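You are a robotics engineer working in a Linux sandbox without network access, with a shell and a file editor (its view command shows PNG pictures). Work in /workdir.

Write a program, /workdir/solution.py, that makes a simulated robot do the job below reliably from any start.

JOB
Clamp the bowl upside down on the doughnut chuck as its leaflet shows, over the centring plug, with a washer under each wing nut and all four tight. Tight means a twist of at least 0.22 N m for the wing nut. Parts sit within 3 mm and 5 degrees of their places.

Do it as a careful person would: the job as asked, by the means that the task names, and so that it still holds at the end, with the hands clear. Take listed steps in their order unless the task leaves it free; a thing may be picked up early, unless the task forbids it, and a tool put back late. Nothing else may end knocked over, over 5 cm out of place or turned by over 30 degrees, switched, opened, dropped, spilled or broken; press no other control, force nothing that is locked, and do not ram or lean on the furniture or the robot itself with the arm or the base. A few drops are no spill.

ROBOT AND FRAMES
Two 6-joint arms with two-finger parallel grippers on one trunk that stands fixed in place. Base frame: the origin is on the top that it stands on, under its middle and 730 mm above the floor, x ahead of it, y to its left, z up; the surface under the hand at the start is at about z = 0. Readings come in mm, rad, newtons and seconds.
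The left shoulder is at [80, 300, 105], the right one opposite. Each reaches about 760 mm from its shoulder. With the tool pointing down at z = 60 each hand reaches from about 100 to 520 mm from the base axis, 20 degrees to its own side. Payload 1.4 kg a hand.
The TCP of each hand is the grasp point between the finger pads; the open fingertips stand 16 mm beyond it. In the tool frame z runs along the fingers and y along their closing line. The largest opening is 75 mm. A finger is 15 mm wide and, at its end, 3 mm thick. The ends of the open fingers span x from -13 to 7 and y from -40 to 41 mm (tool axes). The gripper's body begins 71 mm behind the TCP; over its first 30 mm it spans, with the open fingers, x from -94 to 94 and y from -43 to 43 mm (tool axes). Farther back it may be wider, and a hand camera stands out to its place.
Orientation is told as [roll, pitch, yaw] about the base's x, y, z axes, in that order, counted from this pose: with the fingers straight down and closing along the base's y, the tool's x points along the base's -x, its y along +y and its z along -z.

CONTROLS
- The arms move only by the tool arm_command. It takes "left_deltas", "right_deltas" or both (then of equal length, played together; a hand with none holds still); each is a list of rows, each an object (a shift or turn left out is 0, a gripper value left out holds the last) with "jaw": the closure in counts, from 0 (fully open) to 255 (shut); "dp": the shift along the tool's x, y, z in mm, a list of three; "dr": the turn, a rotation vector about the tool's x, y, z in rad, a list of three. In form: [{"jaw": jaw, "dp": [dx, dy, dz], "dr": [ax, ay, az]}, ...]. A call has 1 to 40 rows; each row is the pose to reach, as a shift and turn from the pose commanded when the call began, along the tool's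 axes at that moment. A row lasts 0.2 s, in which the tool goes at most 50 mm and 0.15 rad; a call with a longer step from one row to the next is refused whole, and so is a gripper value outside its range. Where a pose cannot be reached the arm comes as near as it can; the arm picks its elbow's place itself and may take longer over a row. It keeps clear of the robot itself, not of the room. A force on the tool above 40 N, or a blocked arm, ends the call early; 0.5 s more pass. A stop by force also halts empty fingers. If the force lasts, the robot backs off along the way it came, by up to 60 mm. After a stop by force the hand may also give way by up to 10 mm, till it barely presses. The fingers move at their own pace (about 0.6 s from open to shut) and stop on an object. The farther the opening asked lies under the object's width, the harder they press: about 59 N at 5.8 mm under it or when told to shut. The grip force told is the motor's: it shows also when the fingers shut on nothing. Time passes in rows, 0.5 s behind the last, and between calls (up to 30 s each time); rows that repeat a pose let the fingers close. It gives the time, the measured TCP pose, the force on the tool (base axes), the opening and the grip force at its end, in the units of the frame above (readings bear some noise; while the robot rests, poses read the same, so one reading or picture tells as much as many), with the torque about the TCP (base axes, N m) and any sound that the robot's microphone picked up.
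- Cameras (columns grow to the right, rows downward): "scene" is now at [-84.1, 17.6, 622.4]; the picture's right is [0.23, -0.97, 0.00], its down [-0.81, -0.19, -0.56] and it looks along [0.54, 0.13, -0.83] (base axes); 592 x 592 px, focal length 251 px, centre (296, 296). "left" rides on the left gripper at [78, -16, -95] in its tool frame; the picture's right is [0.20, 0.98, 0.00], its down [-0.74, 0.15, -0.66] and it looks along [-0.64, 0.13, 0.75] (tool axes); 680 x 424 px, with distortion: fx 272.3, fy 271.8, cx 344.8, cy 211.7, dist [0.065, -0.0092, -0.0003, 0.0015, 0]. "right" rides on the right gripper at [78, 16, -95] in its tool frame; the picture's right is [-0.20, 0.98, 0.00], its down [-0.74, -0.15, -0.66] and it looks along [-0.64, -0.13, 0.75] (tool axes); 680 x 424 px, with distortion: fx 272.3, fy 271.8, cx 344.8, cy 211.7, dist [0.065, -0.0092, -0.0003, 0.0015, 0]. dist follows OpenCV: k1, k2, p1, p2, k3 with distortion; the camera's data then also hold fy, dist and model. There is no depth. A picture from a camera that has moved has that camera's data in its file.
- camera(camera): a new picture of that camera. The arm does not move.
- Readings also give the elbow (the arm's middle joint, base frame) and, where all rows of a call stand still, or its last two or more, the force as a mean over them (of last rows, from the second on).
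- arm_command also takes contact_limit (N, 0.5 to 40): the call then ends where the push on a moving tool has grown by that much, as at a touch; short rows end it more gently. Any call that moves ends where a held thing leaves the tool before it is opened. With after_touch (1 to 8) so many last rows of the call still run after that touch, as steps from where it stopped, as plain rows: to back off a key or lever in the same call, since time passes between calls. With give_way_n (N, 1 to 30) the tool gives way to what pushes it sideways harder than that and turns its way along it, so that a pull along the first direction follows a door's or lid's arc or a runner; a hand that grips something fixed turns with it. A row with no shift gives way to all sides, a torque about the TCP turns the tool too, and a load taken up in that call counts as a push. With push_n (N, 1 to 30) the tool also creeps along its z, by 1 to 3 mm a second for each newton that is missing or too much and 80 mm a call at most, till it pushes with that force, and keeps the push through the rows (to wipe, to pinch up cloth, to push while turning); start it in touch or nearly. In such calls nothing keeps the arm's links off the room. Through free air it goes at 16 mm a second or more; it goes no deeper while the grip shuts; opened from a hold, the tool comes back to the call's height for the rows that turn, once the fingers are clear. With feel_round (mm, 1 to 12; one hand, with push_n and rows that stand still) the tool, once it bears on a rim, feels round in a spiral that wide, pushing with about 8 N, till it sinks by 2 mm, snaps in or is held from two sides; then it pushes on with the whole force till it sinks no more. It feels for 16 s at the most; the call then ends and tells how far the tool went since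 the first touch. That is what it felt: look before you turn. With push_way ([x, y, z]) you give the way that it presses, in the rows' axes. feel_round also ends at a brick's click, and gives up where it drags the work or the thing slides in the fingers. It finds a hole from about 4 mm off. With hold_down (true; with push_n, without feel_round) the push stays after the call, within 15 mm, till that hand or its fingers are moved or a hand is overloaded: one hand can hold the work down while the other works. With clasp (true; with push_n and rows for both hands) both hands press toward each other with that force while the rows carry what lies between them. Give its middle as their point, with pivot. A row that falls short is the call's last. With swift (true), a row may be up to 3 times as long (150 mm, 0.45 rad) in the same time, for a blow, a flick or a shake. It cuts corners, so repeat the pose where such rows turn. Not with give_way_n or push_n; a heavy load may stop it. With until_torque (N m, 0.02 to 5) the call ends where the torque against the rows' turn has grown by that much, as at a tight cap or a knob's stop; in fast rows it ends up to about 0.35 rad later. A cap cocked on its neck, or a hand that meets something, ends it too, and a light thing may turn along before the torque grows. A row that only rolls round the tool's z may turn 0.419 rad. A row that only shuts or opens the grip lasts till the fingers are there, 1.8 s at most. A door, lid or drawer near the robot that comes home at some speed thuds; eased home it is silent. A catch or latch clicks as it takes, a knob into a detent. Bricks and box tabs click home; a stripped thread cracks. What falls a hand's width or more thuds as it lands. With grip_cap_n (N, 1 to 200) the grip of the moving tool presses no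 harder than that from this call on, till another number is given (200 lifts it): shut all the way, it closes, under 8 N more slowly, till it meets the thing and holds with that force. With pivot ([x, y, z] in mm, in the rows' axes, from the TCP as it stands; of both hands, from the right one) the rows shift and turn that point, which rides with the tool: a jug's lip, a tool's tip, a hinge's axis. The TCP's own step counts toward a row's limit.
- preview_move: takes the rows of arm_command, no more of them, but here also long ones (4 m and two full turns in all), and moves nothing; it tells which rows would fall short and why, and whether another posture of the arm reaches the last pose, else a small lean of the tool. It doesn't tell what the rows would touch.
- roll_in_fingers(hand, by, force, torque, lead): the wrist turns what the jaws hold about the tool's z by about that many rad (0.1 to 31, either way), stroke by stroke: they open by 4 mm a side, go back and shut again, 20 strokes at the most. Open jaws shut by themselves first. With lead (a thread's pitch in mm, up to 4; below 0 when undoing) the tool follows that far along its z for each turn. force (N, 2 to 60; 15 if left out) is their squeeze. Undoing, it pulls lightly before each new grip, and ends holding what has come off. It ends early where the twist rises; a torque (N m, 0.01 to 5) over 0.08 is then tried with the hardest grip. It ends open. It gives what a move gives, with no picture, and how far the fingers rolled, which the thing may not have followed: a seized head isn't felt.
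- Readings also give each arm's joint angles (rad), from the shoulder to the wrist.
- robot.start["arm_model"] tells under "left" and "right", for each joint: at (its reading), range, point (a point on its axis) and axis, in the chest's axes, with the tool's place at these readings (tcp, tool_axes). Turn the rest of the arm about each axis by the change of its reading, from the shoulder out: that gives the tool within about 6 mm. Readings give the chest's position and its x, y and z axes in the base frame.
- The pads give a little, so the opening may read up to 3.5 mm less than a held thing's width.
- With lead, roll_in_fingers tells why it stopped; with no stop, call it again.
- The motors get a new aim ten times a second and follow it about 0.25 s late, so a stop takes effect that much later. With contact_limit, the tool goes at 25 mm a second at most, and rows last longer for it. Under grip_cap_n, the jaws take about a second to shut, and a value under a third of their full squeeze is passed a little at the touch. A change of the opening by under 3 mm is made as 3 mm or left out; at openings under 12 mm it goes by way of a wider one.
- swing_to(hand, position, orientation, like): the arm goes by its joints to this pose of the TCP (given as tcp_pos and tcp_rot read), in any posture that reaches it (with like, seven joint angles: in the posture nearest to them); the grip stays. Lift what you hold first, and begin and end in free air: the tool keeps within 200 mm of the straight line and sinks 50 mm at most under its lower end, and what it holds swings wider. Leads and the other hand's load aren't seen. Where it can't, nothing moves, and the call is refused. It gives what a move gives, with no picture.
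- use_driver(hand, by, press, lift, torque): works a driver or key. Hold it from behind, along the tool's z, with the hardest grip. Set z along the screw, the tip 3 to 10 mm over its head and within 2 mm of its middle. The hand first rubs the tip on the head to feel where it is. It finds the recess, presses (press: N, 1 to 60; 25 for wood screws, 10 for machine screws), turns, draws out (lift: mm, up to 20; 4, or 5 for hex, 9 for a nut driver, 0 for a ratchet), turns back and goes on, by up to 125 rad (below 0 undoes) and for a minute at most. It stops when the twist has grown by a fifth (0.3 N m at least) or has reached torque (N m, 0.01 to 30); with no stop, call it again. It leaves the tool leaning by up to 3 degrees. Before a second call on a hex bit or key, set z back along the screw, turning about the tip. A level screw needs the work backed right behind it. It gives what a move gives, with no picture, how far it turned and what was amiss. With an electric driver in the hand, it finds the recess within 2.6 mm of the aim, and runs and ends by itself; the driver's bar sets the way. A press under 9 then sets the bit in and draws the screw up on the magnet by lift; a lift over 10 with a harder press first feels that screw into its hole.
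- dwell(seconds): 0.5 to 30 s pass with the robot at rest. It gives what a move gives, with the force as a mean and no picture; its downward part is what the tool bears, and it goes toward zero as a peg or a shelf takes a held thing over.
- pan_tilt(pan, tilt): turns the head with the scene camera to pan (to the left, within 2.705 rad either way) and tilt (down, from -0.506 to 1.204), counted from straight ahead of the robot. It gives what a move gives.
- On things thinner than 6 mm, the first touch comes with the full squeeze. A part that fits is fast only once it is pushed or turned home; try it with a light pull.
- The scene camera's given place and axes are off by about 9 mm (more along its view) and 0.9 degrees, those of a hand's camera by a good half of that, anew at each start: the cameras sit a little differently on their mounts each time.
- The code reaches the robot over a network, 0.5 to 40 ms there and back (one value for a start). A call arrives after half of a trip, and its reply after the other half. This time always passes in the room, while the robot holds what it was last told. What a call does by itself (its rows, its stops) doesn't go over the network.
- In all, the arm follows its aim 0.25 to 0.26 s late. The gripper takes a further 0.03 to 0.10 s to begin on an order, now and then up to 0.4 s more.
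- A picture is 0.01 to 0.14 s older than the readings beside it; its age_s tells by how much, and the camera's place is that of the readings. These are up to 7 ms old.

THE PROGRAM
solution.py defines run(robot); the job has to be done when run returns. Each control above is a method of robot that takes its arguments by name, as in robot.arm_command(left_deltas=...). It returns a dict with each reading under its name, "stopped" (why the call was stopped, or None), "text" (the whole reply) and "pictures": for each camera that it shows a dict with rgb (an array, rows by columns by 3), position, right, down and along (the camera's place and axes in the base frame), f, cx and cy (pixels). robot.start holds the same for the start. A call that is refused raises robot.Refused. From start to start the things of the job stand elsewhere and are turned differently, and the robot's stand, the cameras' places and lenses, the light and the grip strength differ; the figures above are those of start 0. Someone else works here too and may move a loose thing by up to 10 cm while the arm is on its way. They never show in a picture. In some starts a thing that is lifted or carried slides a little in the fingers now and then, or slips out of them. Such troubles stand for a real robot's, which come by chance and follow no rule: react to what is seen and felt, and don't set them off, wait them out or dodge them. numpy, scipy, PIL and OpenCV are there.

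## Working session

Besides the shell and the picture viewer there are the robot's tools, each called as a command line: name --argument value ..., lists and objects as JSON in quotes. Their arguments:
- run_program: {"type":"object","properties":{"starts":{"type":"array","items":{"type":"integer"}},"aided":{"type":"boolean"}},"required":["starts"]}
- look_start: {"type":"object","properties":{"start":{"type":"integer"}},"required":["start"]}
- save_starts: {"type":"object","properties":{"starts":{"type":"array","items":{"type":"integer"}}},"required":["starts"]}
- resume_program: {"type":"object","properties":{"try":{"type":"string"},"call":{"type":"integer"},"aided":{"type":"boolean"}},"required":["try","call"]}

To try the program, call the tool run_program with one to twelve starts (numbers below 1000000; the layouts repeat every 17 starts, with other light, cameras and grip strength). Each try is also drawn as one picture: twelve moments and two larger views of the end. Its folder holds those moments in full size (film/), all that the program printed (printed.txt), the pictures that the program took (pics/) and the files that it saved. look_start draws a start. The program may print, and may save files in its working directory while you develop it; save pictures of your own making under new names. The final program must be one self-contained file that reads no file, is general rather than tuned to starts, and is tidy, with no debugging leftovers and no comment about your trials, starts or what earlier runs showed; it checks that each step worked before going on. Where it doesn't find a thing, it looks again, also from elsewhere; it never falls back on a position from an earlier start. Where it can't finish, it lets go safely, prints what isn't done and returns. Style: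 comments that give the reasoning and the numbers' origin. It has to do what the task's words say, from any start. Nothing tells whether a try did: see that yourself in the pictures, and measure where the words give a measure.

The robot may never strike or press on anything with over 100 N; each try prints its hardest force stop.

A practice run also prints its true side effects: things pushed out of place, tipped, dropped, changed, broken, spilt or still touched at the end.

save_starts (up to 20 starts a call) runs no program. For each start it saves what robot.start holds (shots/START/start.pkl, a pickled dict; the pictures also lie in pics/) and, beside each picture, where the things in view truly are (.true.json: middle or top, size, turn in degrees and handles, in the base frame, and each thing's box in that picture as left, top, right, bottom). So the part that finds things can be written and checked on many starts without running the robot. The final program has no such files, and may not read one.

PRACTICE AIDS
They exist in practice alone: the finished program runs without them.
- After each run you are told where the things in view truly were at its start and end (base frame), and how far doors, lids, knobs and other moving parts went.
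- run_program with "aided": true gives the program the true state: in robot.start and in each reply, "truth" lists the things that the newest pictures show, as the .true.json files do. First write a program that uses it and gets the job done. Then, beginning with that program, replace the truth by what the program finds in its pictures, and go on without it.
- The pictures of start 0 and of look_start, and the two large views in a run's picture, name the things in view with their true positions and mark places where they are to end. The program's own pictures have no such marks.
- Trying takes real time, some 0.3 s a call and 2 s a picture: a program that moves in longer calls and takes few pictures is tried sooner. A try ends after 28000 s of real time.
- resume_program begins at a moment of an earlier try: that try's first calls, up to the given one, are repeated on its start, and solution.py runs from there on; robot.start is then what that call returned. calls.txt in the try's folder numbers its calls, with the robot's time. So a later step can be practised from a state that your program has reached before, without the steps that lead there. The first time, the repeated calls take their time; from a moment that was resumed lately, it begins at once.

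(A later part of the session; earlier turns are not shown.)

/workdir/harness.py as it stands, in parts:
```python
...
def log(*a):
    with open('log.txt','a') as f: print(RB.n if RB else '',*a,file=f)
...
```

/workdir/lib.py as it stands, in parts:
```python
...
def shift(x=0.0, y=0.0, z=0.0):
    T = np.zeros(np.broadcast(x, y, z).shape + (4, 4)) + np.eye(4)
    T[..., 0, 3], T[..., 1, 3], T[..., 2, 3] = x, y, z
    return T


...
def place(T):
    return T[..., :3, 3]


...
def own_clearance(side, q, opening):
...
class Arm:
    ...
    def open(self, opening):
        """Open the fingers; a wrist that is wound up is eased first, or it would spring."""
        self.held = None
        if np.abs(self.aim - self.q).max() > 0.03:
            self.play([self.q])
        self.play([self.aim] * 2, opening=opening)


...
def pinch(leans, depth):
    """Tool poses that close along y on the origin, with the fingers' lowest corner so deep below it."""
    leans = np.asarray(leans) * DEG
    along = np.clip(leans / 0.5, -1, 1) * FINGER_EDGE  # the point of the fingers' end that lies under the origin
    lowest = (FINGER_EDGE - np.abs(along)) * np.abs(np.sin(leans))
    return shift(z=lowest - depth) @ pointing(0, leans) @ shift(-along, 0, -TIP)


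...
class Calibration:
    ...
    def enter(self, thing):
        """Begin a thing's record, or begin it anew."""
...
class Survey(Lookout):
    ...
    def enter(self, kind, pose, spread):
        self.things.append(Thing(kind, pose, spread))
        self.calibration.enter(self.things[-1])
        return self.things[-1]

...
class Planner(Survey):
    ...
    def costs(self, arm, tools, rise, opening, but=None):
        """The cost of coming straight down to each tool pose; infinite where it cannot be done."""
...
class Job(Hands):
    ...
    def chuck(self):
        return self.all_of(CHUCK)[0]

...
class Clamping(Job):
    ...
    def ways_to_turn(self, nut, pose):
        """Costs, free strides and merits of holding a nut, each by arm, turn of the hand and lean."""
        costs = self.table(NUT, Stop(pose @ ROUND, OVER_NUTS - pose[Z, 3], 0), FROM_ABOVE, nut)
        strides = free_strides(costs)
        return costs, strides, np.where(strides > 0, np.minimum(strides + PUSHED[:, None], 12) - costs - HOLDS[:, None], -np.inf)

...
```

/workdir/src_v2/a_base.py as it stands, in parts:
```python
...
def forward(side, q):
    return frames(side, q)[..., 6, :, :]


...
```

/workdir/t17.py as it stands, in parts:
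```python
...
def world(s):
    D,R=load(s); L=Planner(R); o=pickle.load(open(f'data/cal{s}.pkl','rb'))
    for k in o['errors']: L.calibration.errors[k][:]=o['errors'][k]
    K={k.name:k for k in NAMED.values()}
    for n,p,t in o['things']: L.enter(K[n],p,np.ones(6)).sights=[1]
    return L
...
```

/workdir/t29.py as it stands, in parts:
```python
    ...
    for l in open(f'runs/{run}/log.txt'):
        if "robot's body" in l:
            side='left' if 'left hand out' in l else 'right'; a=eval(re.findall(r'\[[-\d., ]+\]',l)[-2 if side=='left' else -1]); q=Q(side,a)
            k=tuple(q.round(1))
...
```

```bash
cd /workdir && cat t17.py | head -30; cat > t48.py <<'E'
from t17 import *
def full(s):
    L=world(s); L.__class__=Worker; C=L.chuck.pose
    L.things=[t for t in L.things if t.kind not in (PLUG,BOWL,RING,WASHER,NUT)]
    for k in (BOWL,RING): L.enter(k,C@shift(z=HOME[k]),np.ones(6)).done=True
    nuts=[L.enter(NUT,C@shift(S[0],S[1],94),np.ones(6)) for S in STUDS]
    return L,nuts
def one(s):
    L,nuts=full(s); out=[]
    for n,S in zip(nuts,STUDS):
        row=[]
        for h in np.arange(180,0,-7.5):
            pose=shift(*place(n.pose))@rot(Z,h*DEG); c,st,m=L.ways_to_turn(n,pose)
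            a,t,l=np.unravel_index(np.argmax(m),m.shape)
            row.append('-' if np.isinf(m.max()) else f'{"LR"[a]}{t%12}:{st[a,t,l]}')
        c=L.ways_to_turn(n,shift(*place(n.pose)))[0]
        heads=[''.join('#' if np.isfinite(c[a,t]).any() else '.' for t in range(24)) for a in (0,1)]
        if min(int(r.split(':')[1]) if ':' in r else 0 for r in row)<4: out.append(f'{s%17} {place(n.pose)[:2].round()} {heads} '+' '.join(row))
    return '\n'.join(out)
if __name__=='__main__':
    for o in Pool(2).map(one,[int(a) for a in sys.argv[1:]],1): print(o)
E
export OMP_NUM_THREADS=1 OPENBLAS_NUM_THREADS=1; time python3 t48.py 17 18 19 20 21 22 30 32
```

```text
# offline planner test on all layouts
from harness import *
from multiprocessing import Pool
def world(s):
    D,R=load(s); L=Planner(R); o=pickle.load(open(f'data/cal{s}.pkl','rb'))
    for k in o['errors']: L.calibration.errors[k][:]=o['errors'][k]
    K={k.name:k for k in NAMED.values()}
    for n,p,t in o['things']: L.enter(K[n],p,np.ones(6)).sights=[1]
    return L
def runs(c):  # feasible strides from each start
    ok=np.isfinite(c); return np.cumprod([np.roll(ok,-k,axis=1) for k in range(13)],axis=0).sum(0)-1
def one(s):
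    L=world(s); C=L.all_of(CHUCK)[0].pose; out=[]; t0=time.time()
    jobs=[(PLUG,(0,0,0),48,68),(BOWL,(0,0,0),48,68),(RING,(0,0,0),86,34)]+[(WASHER,S,97,23) for S in STUDS]+[(NUT,S,104.5,18) for S in STUDS]
    for kind,S,z,rise in jobs:
        at=C@shift(S[0],S[1],z); c=L.table(kind,Stop(at@(ROUND if kind is NUT else alike(kind)),rise,0)); txt=''
        if kind is NUT:
            c[:,:,len(LEANS):]=np.inf; r=runs(c); c=np.where(r>=3,c+(12-r)*.5,np.inf); txt=f'[{r.max()*15}]'
        try:
            for _ in range(5):
                leg=L.plan([t for t in L.all_of(kind) if not t.done],c.min(1)); L.things.remove(leg.thing)
                T=leg.thing.pose@leg.take@leg.grasp; a=list(L.arms.values()).index(leg.arm)
                if leg.put is None:
                    txt+=f'{leg.arm.side[0].upper()}{180-tilt_of(T)/DEG:.0f}>{180-tilt_of(at@leg.grasp)/DEG:.0f}'; break
                P=leg.put; txt+=f'{leg.arm.side[0]}{180-tilt_of(T)/DEG:.0f}>{180-tilt_of(P@leg.grasp)/DEG:.0f}'+(f't{tilt_of(P)/DEG:.0f}' if kind is NUT else '')+','
                if kind is NUT and tilt_of(P)<.6: P=shift(*place(P)[:2])@rot(Z,heading(P[:3,0]))
                L.enter(kind,P,np.ones(6))
        except Setback: txt+='FAIL'; [L.things.remove(t) for t in [t for t in L.all_of(kind) if not t.done][:1]]
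        L.enter(kind,C@shift(S[0],S[1],{RING:80,WASHER:92}.get(kind,z)),np.ones(6)).done=True; out.append(txt)
    print(s%17,f'{time.time()-t0:.0f}s',*out[:3],'|',*out[3:7],'|',*out[7:],flush=True)
0 [578. 111.] ['...#########............', '.#######................'] L7:4 L7:3 L7:3 L7:2 L7:2 L7:1 L7:1 L6:1 L6:1 L5:1 R8:5 R8:4 R7:5 R7:4 R7:4 R7:3 L7:8 L7:7 L7:7 L7:6 L7:6 L7:5 L7:5 L7:4
0 [578.  -2.] ['....########............', '#########...............'] L7:4 L7:3 L7:3 L7:2 L7:2 L7:1 L7:1 R8:9 R8:8 R7:9 R7:8 R7:7 R7:6 R7:6 R7:5 R7:5 R7:4 R7:4 L7:7 L7:6 L7:6 L7:5 L7:5 L7:4
0 [692.  -2.] ['........................', '..###...................'] - - - R0:1 R0:2 R0:2 R0:1 R0:1 - R9:1 R9:2 R9:2 R8:2 R7:1 R7:2 R7:2 R7:1 R7:1 R6:1 R6:1 R5:1 R5:1 - -
0 [691. 111.] ['........###.............', '........................'] L8:1 L7:2 L7:1 L7:1 L7:1 L6:1 L6:1 L5:1 L5:1 - - - - - - L0:2 L0:1 L0:1 L0:1 - - L9:2 L9:1 L8:2
1 [ 249. -342.] ['.........###............', '#################.....##'] R7:6 R7:5 R7:5 R7:4 R7:4 R7:3 R7:3 R7:4 R7:4 R7:4 R8:12 R7:12 R7:12 R7:11 R7:11 R7:10 R7:10 R7:9 R7:9 R7:8 R7:8 R7:7 R7:7 R7:6

3 [412. -79.] ['.#...#########..........', '#########..##.......##.#'] L7:5 L7:5 L7:5 L7:5 L7:4 L7:4 L7:3 L7:3 R7:9 R7:9 R7:8 R7:8 R7:7 R7:7 R7:6 R7:6 R7:5 R7:5 R7:4 R7:4 R7:3 L7:7 L7:6 L7:6
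3 [ 412. -192.] ['........##.#............', '###########.##......###.'] R7:3 R7:2 R7:2 R7:1 R7:1 R6:1 R9:10 R9:9 R8:10 R8:9 R7:10 R7:9 R7:9 R7:8 R7:8 R7:7 R7:7 R7:6 R7:6 R7:5 R7:5 R7:4 R7:4 R7:3
4 [ 362. -330.] ['........######..........', '.###########.###......##'] R7:4 R7:4 R7:3 R7:3 R7:2 R7:2 R7:1 R7:1 R9:10 R9:10 R8:10 R8:10 R7:10 R7:10 R7:9 R7:9 R7:8 R7:8 R7:7 R7:7 R7:6 R7:6 R7:5 R7:5
4 [ 248. -329.] ['.........######.........', '..##########..###....###'] R7:4 R7:4 R7:3 R7:3 R7:2 R7:2 L7:3 R7:1 L7:2 R9:10 L7:1 R8:10 R8:9 R7:10 R7:9 R7:9 R7:8 R7:8 R7:7 R7:7 R7:6 R7:6 R7:5 R7:5
4 [ 248. -443.] ['........................', '##.###########.###.....#'] R7:6 R7:6 R7:5 R7:5 R7:4 R7:4 R7:3 R7:3 R7:2 R7:2 R7:1 R7:1 R9:10 R9:10 R8:10 R8:10 R7:10 R7:10 R7:9 R7:9 R7:8 R7:8 R7:7 R7:7
4 [ 361. -443.] ['........................', '#..##########..##......#'] R7:5 R7:5 R7:4 R7:4 R7:3 R7:3 R7:2 R7:2 R7:1 R7:1 R6:1 R9:10 R9:9 R8:10 R8:9 R7:10 R7:9 R7:9 R7:8 R7:8 R7:7 R7:7 R7:6 R7:6
5 [ 148. -329.] ['..............##........', '.....#..................'] - - - L0:1 L0:1 L0:1 - - - L9:1 L9:1 L8:1 L8:1 L7:1 L7:1 L7:1 L6:1 L6:1 L5:1 L5:1 - - - -
5 [ 148. -442.] ['........................', '.....##########....#....'] R7:7 R7:7 R7:6 R7:6 R7:5 R7:5 R7:4 R7:4 R7:3 R7:3 R7:2 R7:2 R7:1 R7:1 R6:1 R6:1 R9:9 R9:9 R8:9 R8:9 R7:9 R7:9 R7:8 R7:8
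13 [ 488. -192.] ['......########..........', '.#########...#.......#..'] L7:6 L7:5 L7:5 L7:4 L7:4 L7:3 L7:3 L7:2 L7:2 R8:9 R8:8 R7:9 R7:8 R7:8 R7:7 R7:7 R7:6 R7:6 R7:5 R7:5 R7:4 R7:4 L7:7 L7:6
13 [ 407. -271.] ['.......#######..........', '.###########.##......###'] R7:4 R7:3 R7:3 R7:2 R7:2 R7:1 R7:1 R9:10 R9:10 R8:10 R8:10 R7:10 R7:10 R7:9 R7:9 R7:8 R7:8 R7:7 R7:7 R7:6 R7:6 R7:5 R7:5 R7:4
13 [ 487. -352.] ['........................', '..##########..#.......##'] R7:4 R7:3 R7:3 R7:2 R7:2 R7:1 R7:1 R6:1 R6:1 R5:1 R9:9 R9:8 R8:9 R7:1 R7:9 R7:8 R7:8 R7:7 R7:7 R7:6 R7:6 R7:5 R7:5 R7:4
13 [ 567. -272.] ['........................', '..#########...#.........'] R7:3 R7:2 R7:2 R7:1 R7:1 R6:1 R6:1 R5:1 R5:1 R0:5 R9:7 R9:7 R8:7 R8:7 R7:7 R7:7 R7:6 R7:6 R7:5 R7:5 R7:4 R7:4 R7:3 R7:3
15 [691. 111.] ['........###.............', '........................'] L8:2 L7:2 L7:2 L7:2 L7:1 L7:1 L6:1 L6:1 L5:1 L5:1 - - - - - L0:2 L0:2 L0:2 L0:1 L0:1 - L9:2 L9:2 L8:2
15 [578. 111.] ['...#########............', '.#######................'] L7:4 L7:3 L7:3 L7:2 L7:2 L7:1 L7:1 L7:1 L6:1 L6:1 R8:5 R8:4 R7:5 R7:4 R7:4 R7:3 L7:8 L7:8 L7:7 L7:6 L7:6 L7:5 L7:5 L7:4
15 [578.  -2.] ['....########............', '#########...............'] L7:4 L7:3 L7:3 L7:2 L7:2 L7:1 L7:1 L6:1 R8:8 R8:7 R7:8 R7:7 R7:6 R7:6 R7:5 R7:5 R7:4 R7:4 L7:6 L7:6 L7:6 L7:5 L7:5 L7:4
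15 [691.  -2.] ['........................', '..###...................'] - - - R0:1 R0:2 R0:1 R0:1 R0:1 - R9:1 R9:2 R8:1 R8:2 R7:1 R7:2 R7:1 R7:1 R7:1 R6:1 R6:1 R5:1 R5:1 - -
real	0m7.581s
user	0m14.055s
sys	0m0.206s
```

```bash
cd /workdir && sed -n 60,191p src/a_base.py | grep -v '^$' | sed -n 45,125p; cat > t49.py <<'E'
from harness import *
import glob,re
for f in sorted(glob.glob('runs/0[3-6]*/log.txt')):
    for l in open(f):
        if 'robot\'s body' in l:
            side='left' if 'left hand out' in l else 'right'
            a=eval('['+l[l.index('"] ')+3:].replace('] [','],[')+']')[side=='right']; m=-1 if side=='left' else 1
            q=np.array([m*a[0],a[1],a[3],a[4],m*(a[5]-np.pi/2),m*a[6]])
            print(f[5:16],l.split()[0],side,q.round(2),place(forward(side,q)).round(),own_clearance(side,q,75).round(1),own_clearance(side,q,0).round(1),re.search('row \d+',l)[0],re.search('short by [^)]*',l)[0])
E
python3 t49.py
```

```text
LOWEST = np.array([-2.5, -1.536, ELBOW_BEND + 0.12, -1.536, -1.536, -2.059])
HIGHEST = np.array([2.5, 2.059, 3.054, 1.536, 1.536, 2.059])
def frames(side, q):
    """Poses of the six links and, last, of the TCP; q may be an array of postures."""
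    T, out = SHOULDER[side], []
    for j, (offset, axis) in enumerate(LINKS):
        T = T @ shift(*offset) @ rot(axis, q[..., j])
        out.append(T)
    return np.stack(out + [T @ FLANGE_TO_TCP], axis=-3)
def forward(side, q):
    return frames(side, q)[..., 6, :, :]
def inverse(side, T):
    """Joint angles for tool poses, elbow up; NaN beyond reach."""
    W = inv(SHOULDER[side]) @ T @ inv(FLANGE_TO_TCP)
    q0 = heading(place(W))
    W = rot(Z, -q0) @ W
    pitch = np.arctan2(W[..., 0, 2], W[..., 2, 2]) % (2 * np.pi)
    q4 = -np.arcsin(np.clip(W[..., 1, 2], -1, 1))
    q5 = np.arctan2(W[..., 1, 0], W[..., 1, 1])
    r = W[..., 0, 3] - 20 - 74 * np.sin(pitch)
    z = W[..., 2, 3] - 74 * np.cos(pitch)
    cosine = (r * r + z * z - UPPER_ARM ** 2 - FOREARM ** 2) / (2 * UPPER_ARM * FOREARM)
    bend = np.arccos(np.where(np.abs(cosine) <= 1, cosine, np.nan))
    q1 = np.arctan2(r, z) - np.arctan2(FOREARM * np.sin(bend), UPPER_ARM + FOREARM * np.cos(bend))
    q2 = bend + ELBOW_BEND
    return np.stack([q0, q1, q2, pitch - q1 - q2, q4, q5], axis=-1)
def joint_axes(F):
    return np.stack([F[..., j, :3, axis] for j, (_, axis) in enumerate(LINKS)], axis=-2)
def jacobian(side, q, point=(0, 0, 0)):
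    """Motion [shift, turn] of a point that rides with the tool, per joint."""
    F = frames(side, q)
    axes = joint_axes(F)
    return np.vstack([np.cross(axes, apply(F[6], [point]) - place(F[:6])).T, axes.T])
def room_left(q):
    """How far the nearest joint is from its end; negative beyond reach."""
    return np.nan_to_num(np.minimum(q - LOWEST, HIGHEST - q).min(axis=-1), nan=-1.0)
# Rough link masses (kg) with their link and centre. They only shape the sag; its size is fitted.
MASSES = [(1.2, 1, (0, 0, 132)), (1.0, 2, (-30, 0, 122)), (0.4, 3, (0, 0, 37)), (0.35, 4, (0, 0, 15)),
          (0.7, 5, (4, 0, 76))]
def weight_torque(side, q):
    """What the arm's own weight asks of each joint, in N m."""
    F = frames(side, q)
    axes, torque = joint_axes(F), np.zeros(np.shape(q))
    for mass, link, centre in MASSES:
        lever = apply(F[..., link, :, :], [centre]) - place(F[..., :link + 1, :, :])
        torque[..., :link + 1] += (axes[..., :link + 1, :] * np.cross(lever, -9.81e-3 * mass * UP)).sum(-1)
    return torque
035_start23 1676 right [-1.48 -1.51  2.75 -1.29  0.25  0.75] [  47. -292.  501.] -68.8 -68.8 row 2 short by 17.0 mm and 0.052 rad
035_start23 1865 right [-2.14 -0.8   2.64  1.13 -0.79 -1.77] [  63. -458.   67.] -8.3 24.7 row 22 short by 5.0 mm and 0.017 rad
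035_start23 2208 right [-1.11 -1.17  1.72 -0.81 -0.17  1.47] [ 33. -85. 671.] -202.5 -202.5 row 19 short by 6.0 mm and 0.017 rad
035_start23 2211 right [-1.07 -1.15  1.63 -0.43  0.06  1.56] [  18. -154.  701.] -192.1 -192.1 row 6 short by 42.0 mm and 0.105 rad
035_start23 2216 right [-1.14 -1.15  1.65 -0.53  0.07  1.48] [  22. -139.  700.] -194.7 -194.7 row 3 short by 20.0 mm and 0.122 rad
035_start23 2380 left [ 0.36 -1.2   0.92  0.5   1.25 -1.88] [-203.   19.  508.] -368.7 -368.7 row 7 short by 43.0 mm and 0.105 rad
035_start23 2506 left [ 0.92 -1.09  1.12  0.46  1.28 -0.4 ] [ 80.  54. 547.] -269.4 -269.4 row 6 short by 10.0 mm and 0.087 rad
035_start23 2937 right [ 1.85  0.08  0.74  1.48 -0.33 -1.17] [-53.  33. 404.] 169.0 172.2 row 31 short by 11.0 mm and 0.052 rad
035_start23 2938 right [ 1.85  0.08  0.74  1.48 -0.33 -1.17] [-53.  33. 404.] 168.7 171.9 row 1 short by 35.0 mm and 0.122 rad
035_start23 2980 right [ 1.78 -0.04  1.    0.93 -0.36 -1.01] [-47.  85. 458.] 211.6 211.6 row 6 short by 10.0 mm and 0.035 rad
035_start23 3542 right [-0.65 -0.83  1.17 -1.42  0.1  -0.44] [-233. -121.  681.] -250.9 -250.9 row 13 short by 5.0 mm and 0.017 rad
035_start23 3543 right [-0.65 -0.83  1.16 -1.42  0.1  -0.44] [-234. -120.  681.] -251.6 -251.6 row 1 short by 43.0 mm and 0.07 rad
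035_start23 3547 right [-0.69 -0.9   1.29 -1.5   0.12 -0.34] [-228. -105.  659.] -252.5 -252.5 row 1 short by 14.0 mm and 0.035 rad
035_start23 3548 right [-0.69 -0.9   1.29 -1.5   0.12 -0.34] [-228. -105.  659.] -252.5 -252.5 row 1 short by 27.0 mm and 0.122 rad
035_start23 3549 right [-0.69 -0.9   1.29 -1.5   0.12 -0.34] [-228. -105.  659.] -252.5 -252.5 row 1 short by 27.0 mm and 0.122 rad
035_start23 3560 right [-0.69 -0.9   1.29 -1.5   0.12 -0.34] [-227. -106.  660.] -251.2 -251.2 row 1 short by 24.0 mm and 0.105 rad
035_start23 3561 right [-0.69 -0.9   1.29 -1.5   0.12 -0.34] [-227. -106.  660.] -251.2 -251.2 row 1 short by 31.0 mm and 0.14 rad
035_start23 3565 right [-0.69 -0.9   1.29 -1.5   0.12 -0.34] [-227. -106.  660.] -251.2 -251.2 row 1 short by 34.0 mm and 0.14 rad
035_start23 3567 right [-0.76 -0.9   1.29 -1.5   0.17 -0.31] [-217.  -94.  660.] -251.0 -251.0 row 1 short by 16.0 mm and 0.017 rad
035_start23 3578 right [-0.61 -0.66  0.78 -1.1  -0.17  0.62] [-195.  -59.  723.] -268.9 -268.9 row 2 short by 31.0 mm and 0.087 rad
035_start23 3579 right [-0.61 -0.66  0.78 -1.1  -0.16  0.62] [-195.  -59.  724.] -268.9 -268.9 row 1 short by 37.0 mm and 0.14 rad
035_start23 3583 right [-0.55 -0.71  0.94 -1.34 -0.05  0.67] [-225.  -83.  693.] -258.3 -258.3 row 3 short by 32.0 mm and 0.122 rad
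035_start23 3584 right [-0.62 -0.64  0.74 -1.21 -0.07  0.7 ] [-218.  -53.  704.] -273.2 -273.2 row 2 short by 42.0 mm and 0.122 rad
035_start23 3586 right [-0.63 -0.72  0.89 -1.26 -0.04  0.65] [-216.  -57.  697.] -271.5 -271.5 row 1 short by 14.0 mm and 0.07 rad
035_start23 3587 right [-0.66 -0.79  1.03 -1.32 -0.04  0.65] [-204.  -54.  688.] -266.4 -266.4 row 4 short by 4.0 mm and 0.017 rad
035_start23 3588 right [-0.66 -0.79  1.03 -1.32 -0.05  0.65] [-204.  -53.  688.] -266.7 -266.7 row 1 short by 5.0 mm and 0.017 rad
035_start23 3589 right [-0.66 -0.79  1.03 -1.32 -0.05  0.65] [-204.  -53.  688.] -266.7 -266.7 row 1 short by 5.0 mm and 0.017 rad
035_start23 3591 right [-0.56 -0.61  0.84 -1.36  0.01  0.92] [-211.  -90.  699.] -236.0 -236.0 row 4 short by 19.0 mm and 0.122 rad
035_start23 3592 right [-0.56 -0.61  0.84 -1.36  0.01  0.92] [-211.  -90.  699.] -236.0 -236.0 row 1 short by 17.0 mm and 0.122 rad
035_start23 3596 right [-0.54 -0.7   0.99 -1.43 -0.04  0.84] [-210.  -91.  688.] -237.7 -237.7 row 1 short by 21.0 mm and 0.052 rad
035_start23 3597 right [-0.57 -0.7   0.99 -1.41 -0.04  0.88] [-203.  -84.  690.] -237.3 -237.3 row 2 short by 14.0 mm and 0.035 rad
035_start23 3599 right [ 2.01 -0.24  1.04 -0.02 -0.   -1.6 ] [-11. -47. 746.] 107.8 107.8 row 26 short by 23.0 mm and 0.07 rad
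035_start23 3719 right [ 2.23 -0.59  1.9   0.66  0.46  1.14] [-99. -34. 337.] 126.3 126.3 row 6 short by 18.0 mm and 0.035 rad/workdir/t49.py:9: SyntaxWarning: invalid escape sequence '\d'
  print(f[5:16],l.split()[0],side,q.round(2),place(forward(side,q)).round(),own_clearance(side,q,75).round(1),own_clearance(side,q,0).round(1),re.search('row \d+',l)[0],re.search('short by [^)]*',l)[0])
Traceback (most recent call last):
  File "/workdir/t49.py", line 7, in <module>
    a=eval('['+l[l.index('"] ')+3:].replace('] [','],[')+']')[side=='right']; m=-1 if side=='left' else 1
                 ~~~~~~~^^^^^^^
ValueError: substring not found
```

```bash
cd /workdir && sed -i "s#runs/0\[3-6\]\*/log.txt#runs/0[4-6]*/log.txt#; s#if 'robot\\\\'s body' in l:#if 'robot\\\\'s body' in l and '\"] ' in l:#; s#'row \\\\d+'#'row [0-9]+'#" t49.py && python3 t49.py | tail -12; ls data | tr '\n' ' '
```

```text
060_start36 563 left [-0.2  -0.43  2.44  1.21  0.17 -0.51] [149. 232.  64.] 1.4 25.4 row 11 short by 7.0 mm and 0.017 rad
060_start42 404 left [ 0.16 -0.48  2.46  1.19 -0.06  0.66] [157. 353.  58.] -1.9 14.7 row 1 short by 7.0 mm and 0.017 rad
060_start42 522 left [ 0.25 -0.22  2.35  1.33 -0.2  -1.11] [164. 320.  56.] -0.5 31.4 row 16 short by 17.0 mm and 0.087 rad
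060_start42 526 left [ 0.07 -0.21  2.48  1.28  0.14  1.03] [133. 319.  36.] -22.2 9.3 row 21 short by 3.0 mm and 0.017 rad
060_start42 531 left [-0.6  -0.62  2.4   1.27 -0.15  0.41] [167. 279.  90.] -4.4 -4.4 row 5 short by 8.0 mm and 0.087 rad
060_start42 535 left [ 0.01 -0.3   2.45  1.3   0.11  0.98] [142. 318.  49.] -21.2 11.6 row 5 short by 3.0 mm and 0.017 rad
```

```bash
cd /workdir; cat > t50.py <<'E'
from t48 import *
def one(a):
    s,k=a; L,nuts=full(s); n=nuts[k]; out=[f'{s} {place(n.pose)}']
    H=np.arange(-180,180,5); foot=shift(*place(n.pose))@rot(Z,H*DEG); leans=LEANS[LEANS>10]
    for arm in L.arms.values():
        for name,T,op in (('hold',FROM_ABOVE[LEANS>10][:,None],53),('flick',FLICKS[:,[3,10,-2,-1]],0),('shove',np.array([shift([-24,14],14,9)@shift(-min(10.6/np.tan(l*DEG),13*np.cos(l*DEG)))@pinch(l,0) for l in leans]),0)):
            f=foot@inv(QUARTER) if name=='hold' else foot
            c=L.costs(arm,f[:,None,None]@T,17,op,n).max(-1)
            out.append(f'{arm.side} {name} '+' '.join(f'{h}:{leans[np.isfinite(r)].min():.0f}-{leans[np.isfinite(r)].max():.0f}' for h,r in zip(H,c) if np.isfinite(r).any()))
    return '\n'.join(out)
for o in Pool(2).map(one,[(22,0),(22,1),(22,2),(22,3),(17,2),(17,3)],1):
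    if '[ 148.' in o[:12] and '-32' in o[:30] or '[69' in o[:10] or '[ 69' in o[:10]: print(o)
E
export OMP_NUM_THREADS=1 OPENBLAS_NUM_THREADS=1; python3 t50.py
```

```text
22 [ 148.44 -328.59   93.88]
left hold -140:78-85 -135:70-85 -130:62-85 -125:62-85 -120:56-85 -115:56-85 -110:50-85
left flick -130:78-78 -125:70-85 -120:62-85 -115:62-85 -110:62-85 -105:56-62 -100:56-62
left shove -140:78-78 -135:78-78 -130:70-85 -125:62-85 -120:62-85 -115:56-85 -110:56-85 -105:56-85 -100:50-62 -95:50-62 -90:56-56
right hold -60:18-18 -55:18-25 -50:18-25 -45:18-25 -40:18-32 -35:18-32 10:25-25 15:18-25 20:18-18 25:18-18
right flick 
right shove 
17 [691.51  -2.02  94.02]
left hold 
left flick 
left shove 
right hold 25:62-70 30:62-78 35:62-78 40:70-78 45:70-85 50:70-85 55:70-85 60:78-85 65:78-85 70:85-85
right flick 45:78-78 50:78-78 55:78-78 60:78-85 65:85-85
right shove 35:70-70 40:70-78 45:70-85 50:70-85 55:70-85 60:78-85 65:78-85 70:85-85
17 [691.16 111.12  94.07]
left hold -65:78-78 -60:70-85 -55:70-85 -50:62-85 -45:62-85 -40:62-78 -35:56-78 -30:56-78 -25:56-70 -20:56-56
left flick -50:70-78 -45:70-78 -40:70-78 -35:62-78
left shove -55:70-70 -50:70-78 -45:70-85 -40:62-85 -35:62-85 -30:62-78 -25:62-70 -20:56-56
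right hold 
right flick 
right shove 
```

```bash
cd /workdir && ls runs | tail -3 && head -c 300 solution.py
```

```text
059_start17
060_start36
060_start42
import sys; sys.path.insert(0,'/workdir')
from harness import *
def run(robot): go(Worker(hook(robot)))
```

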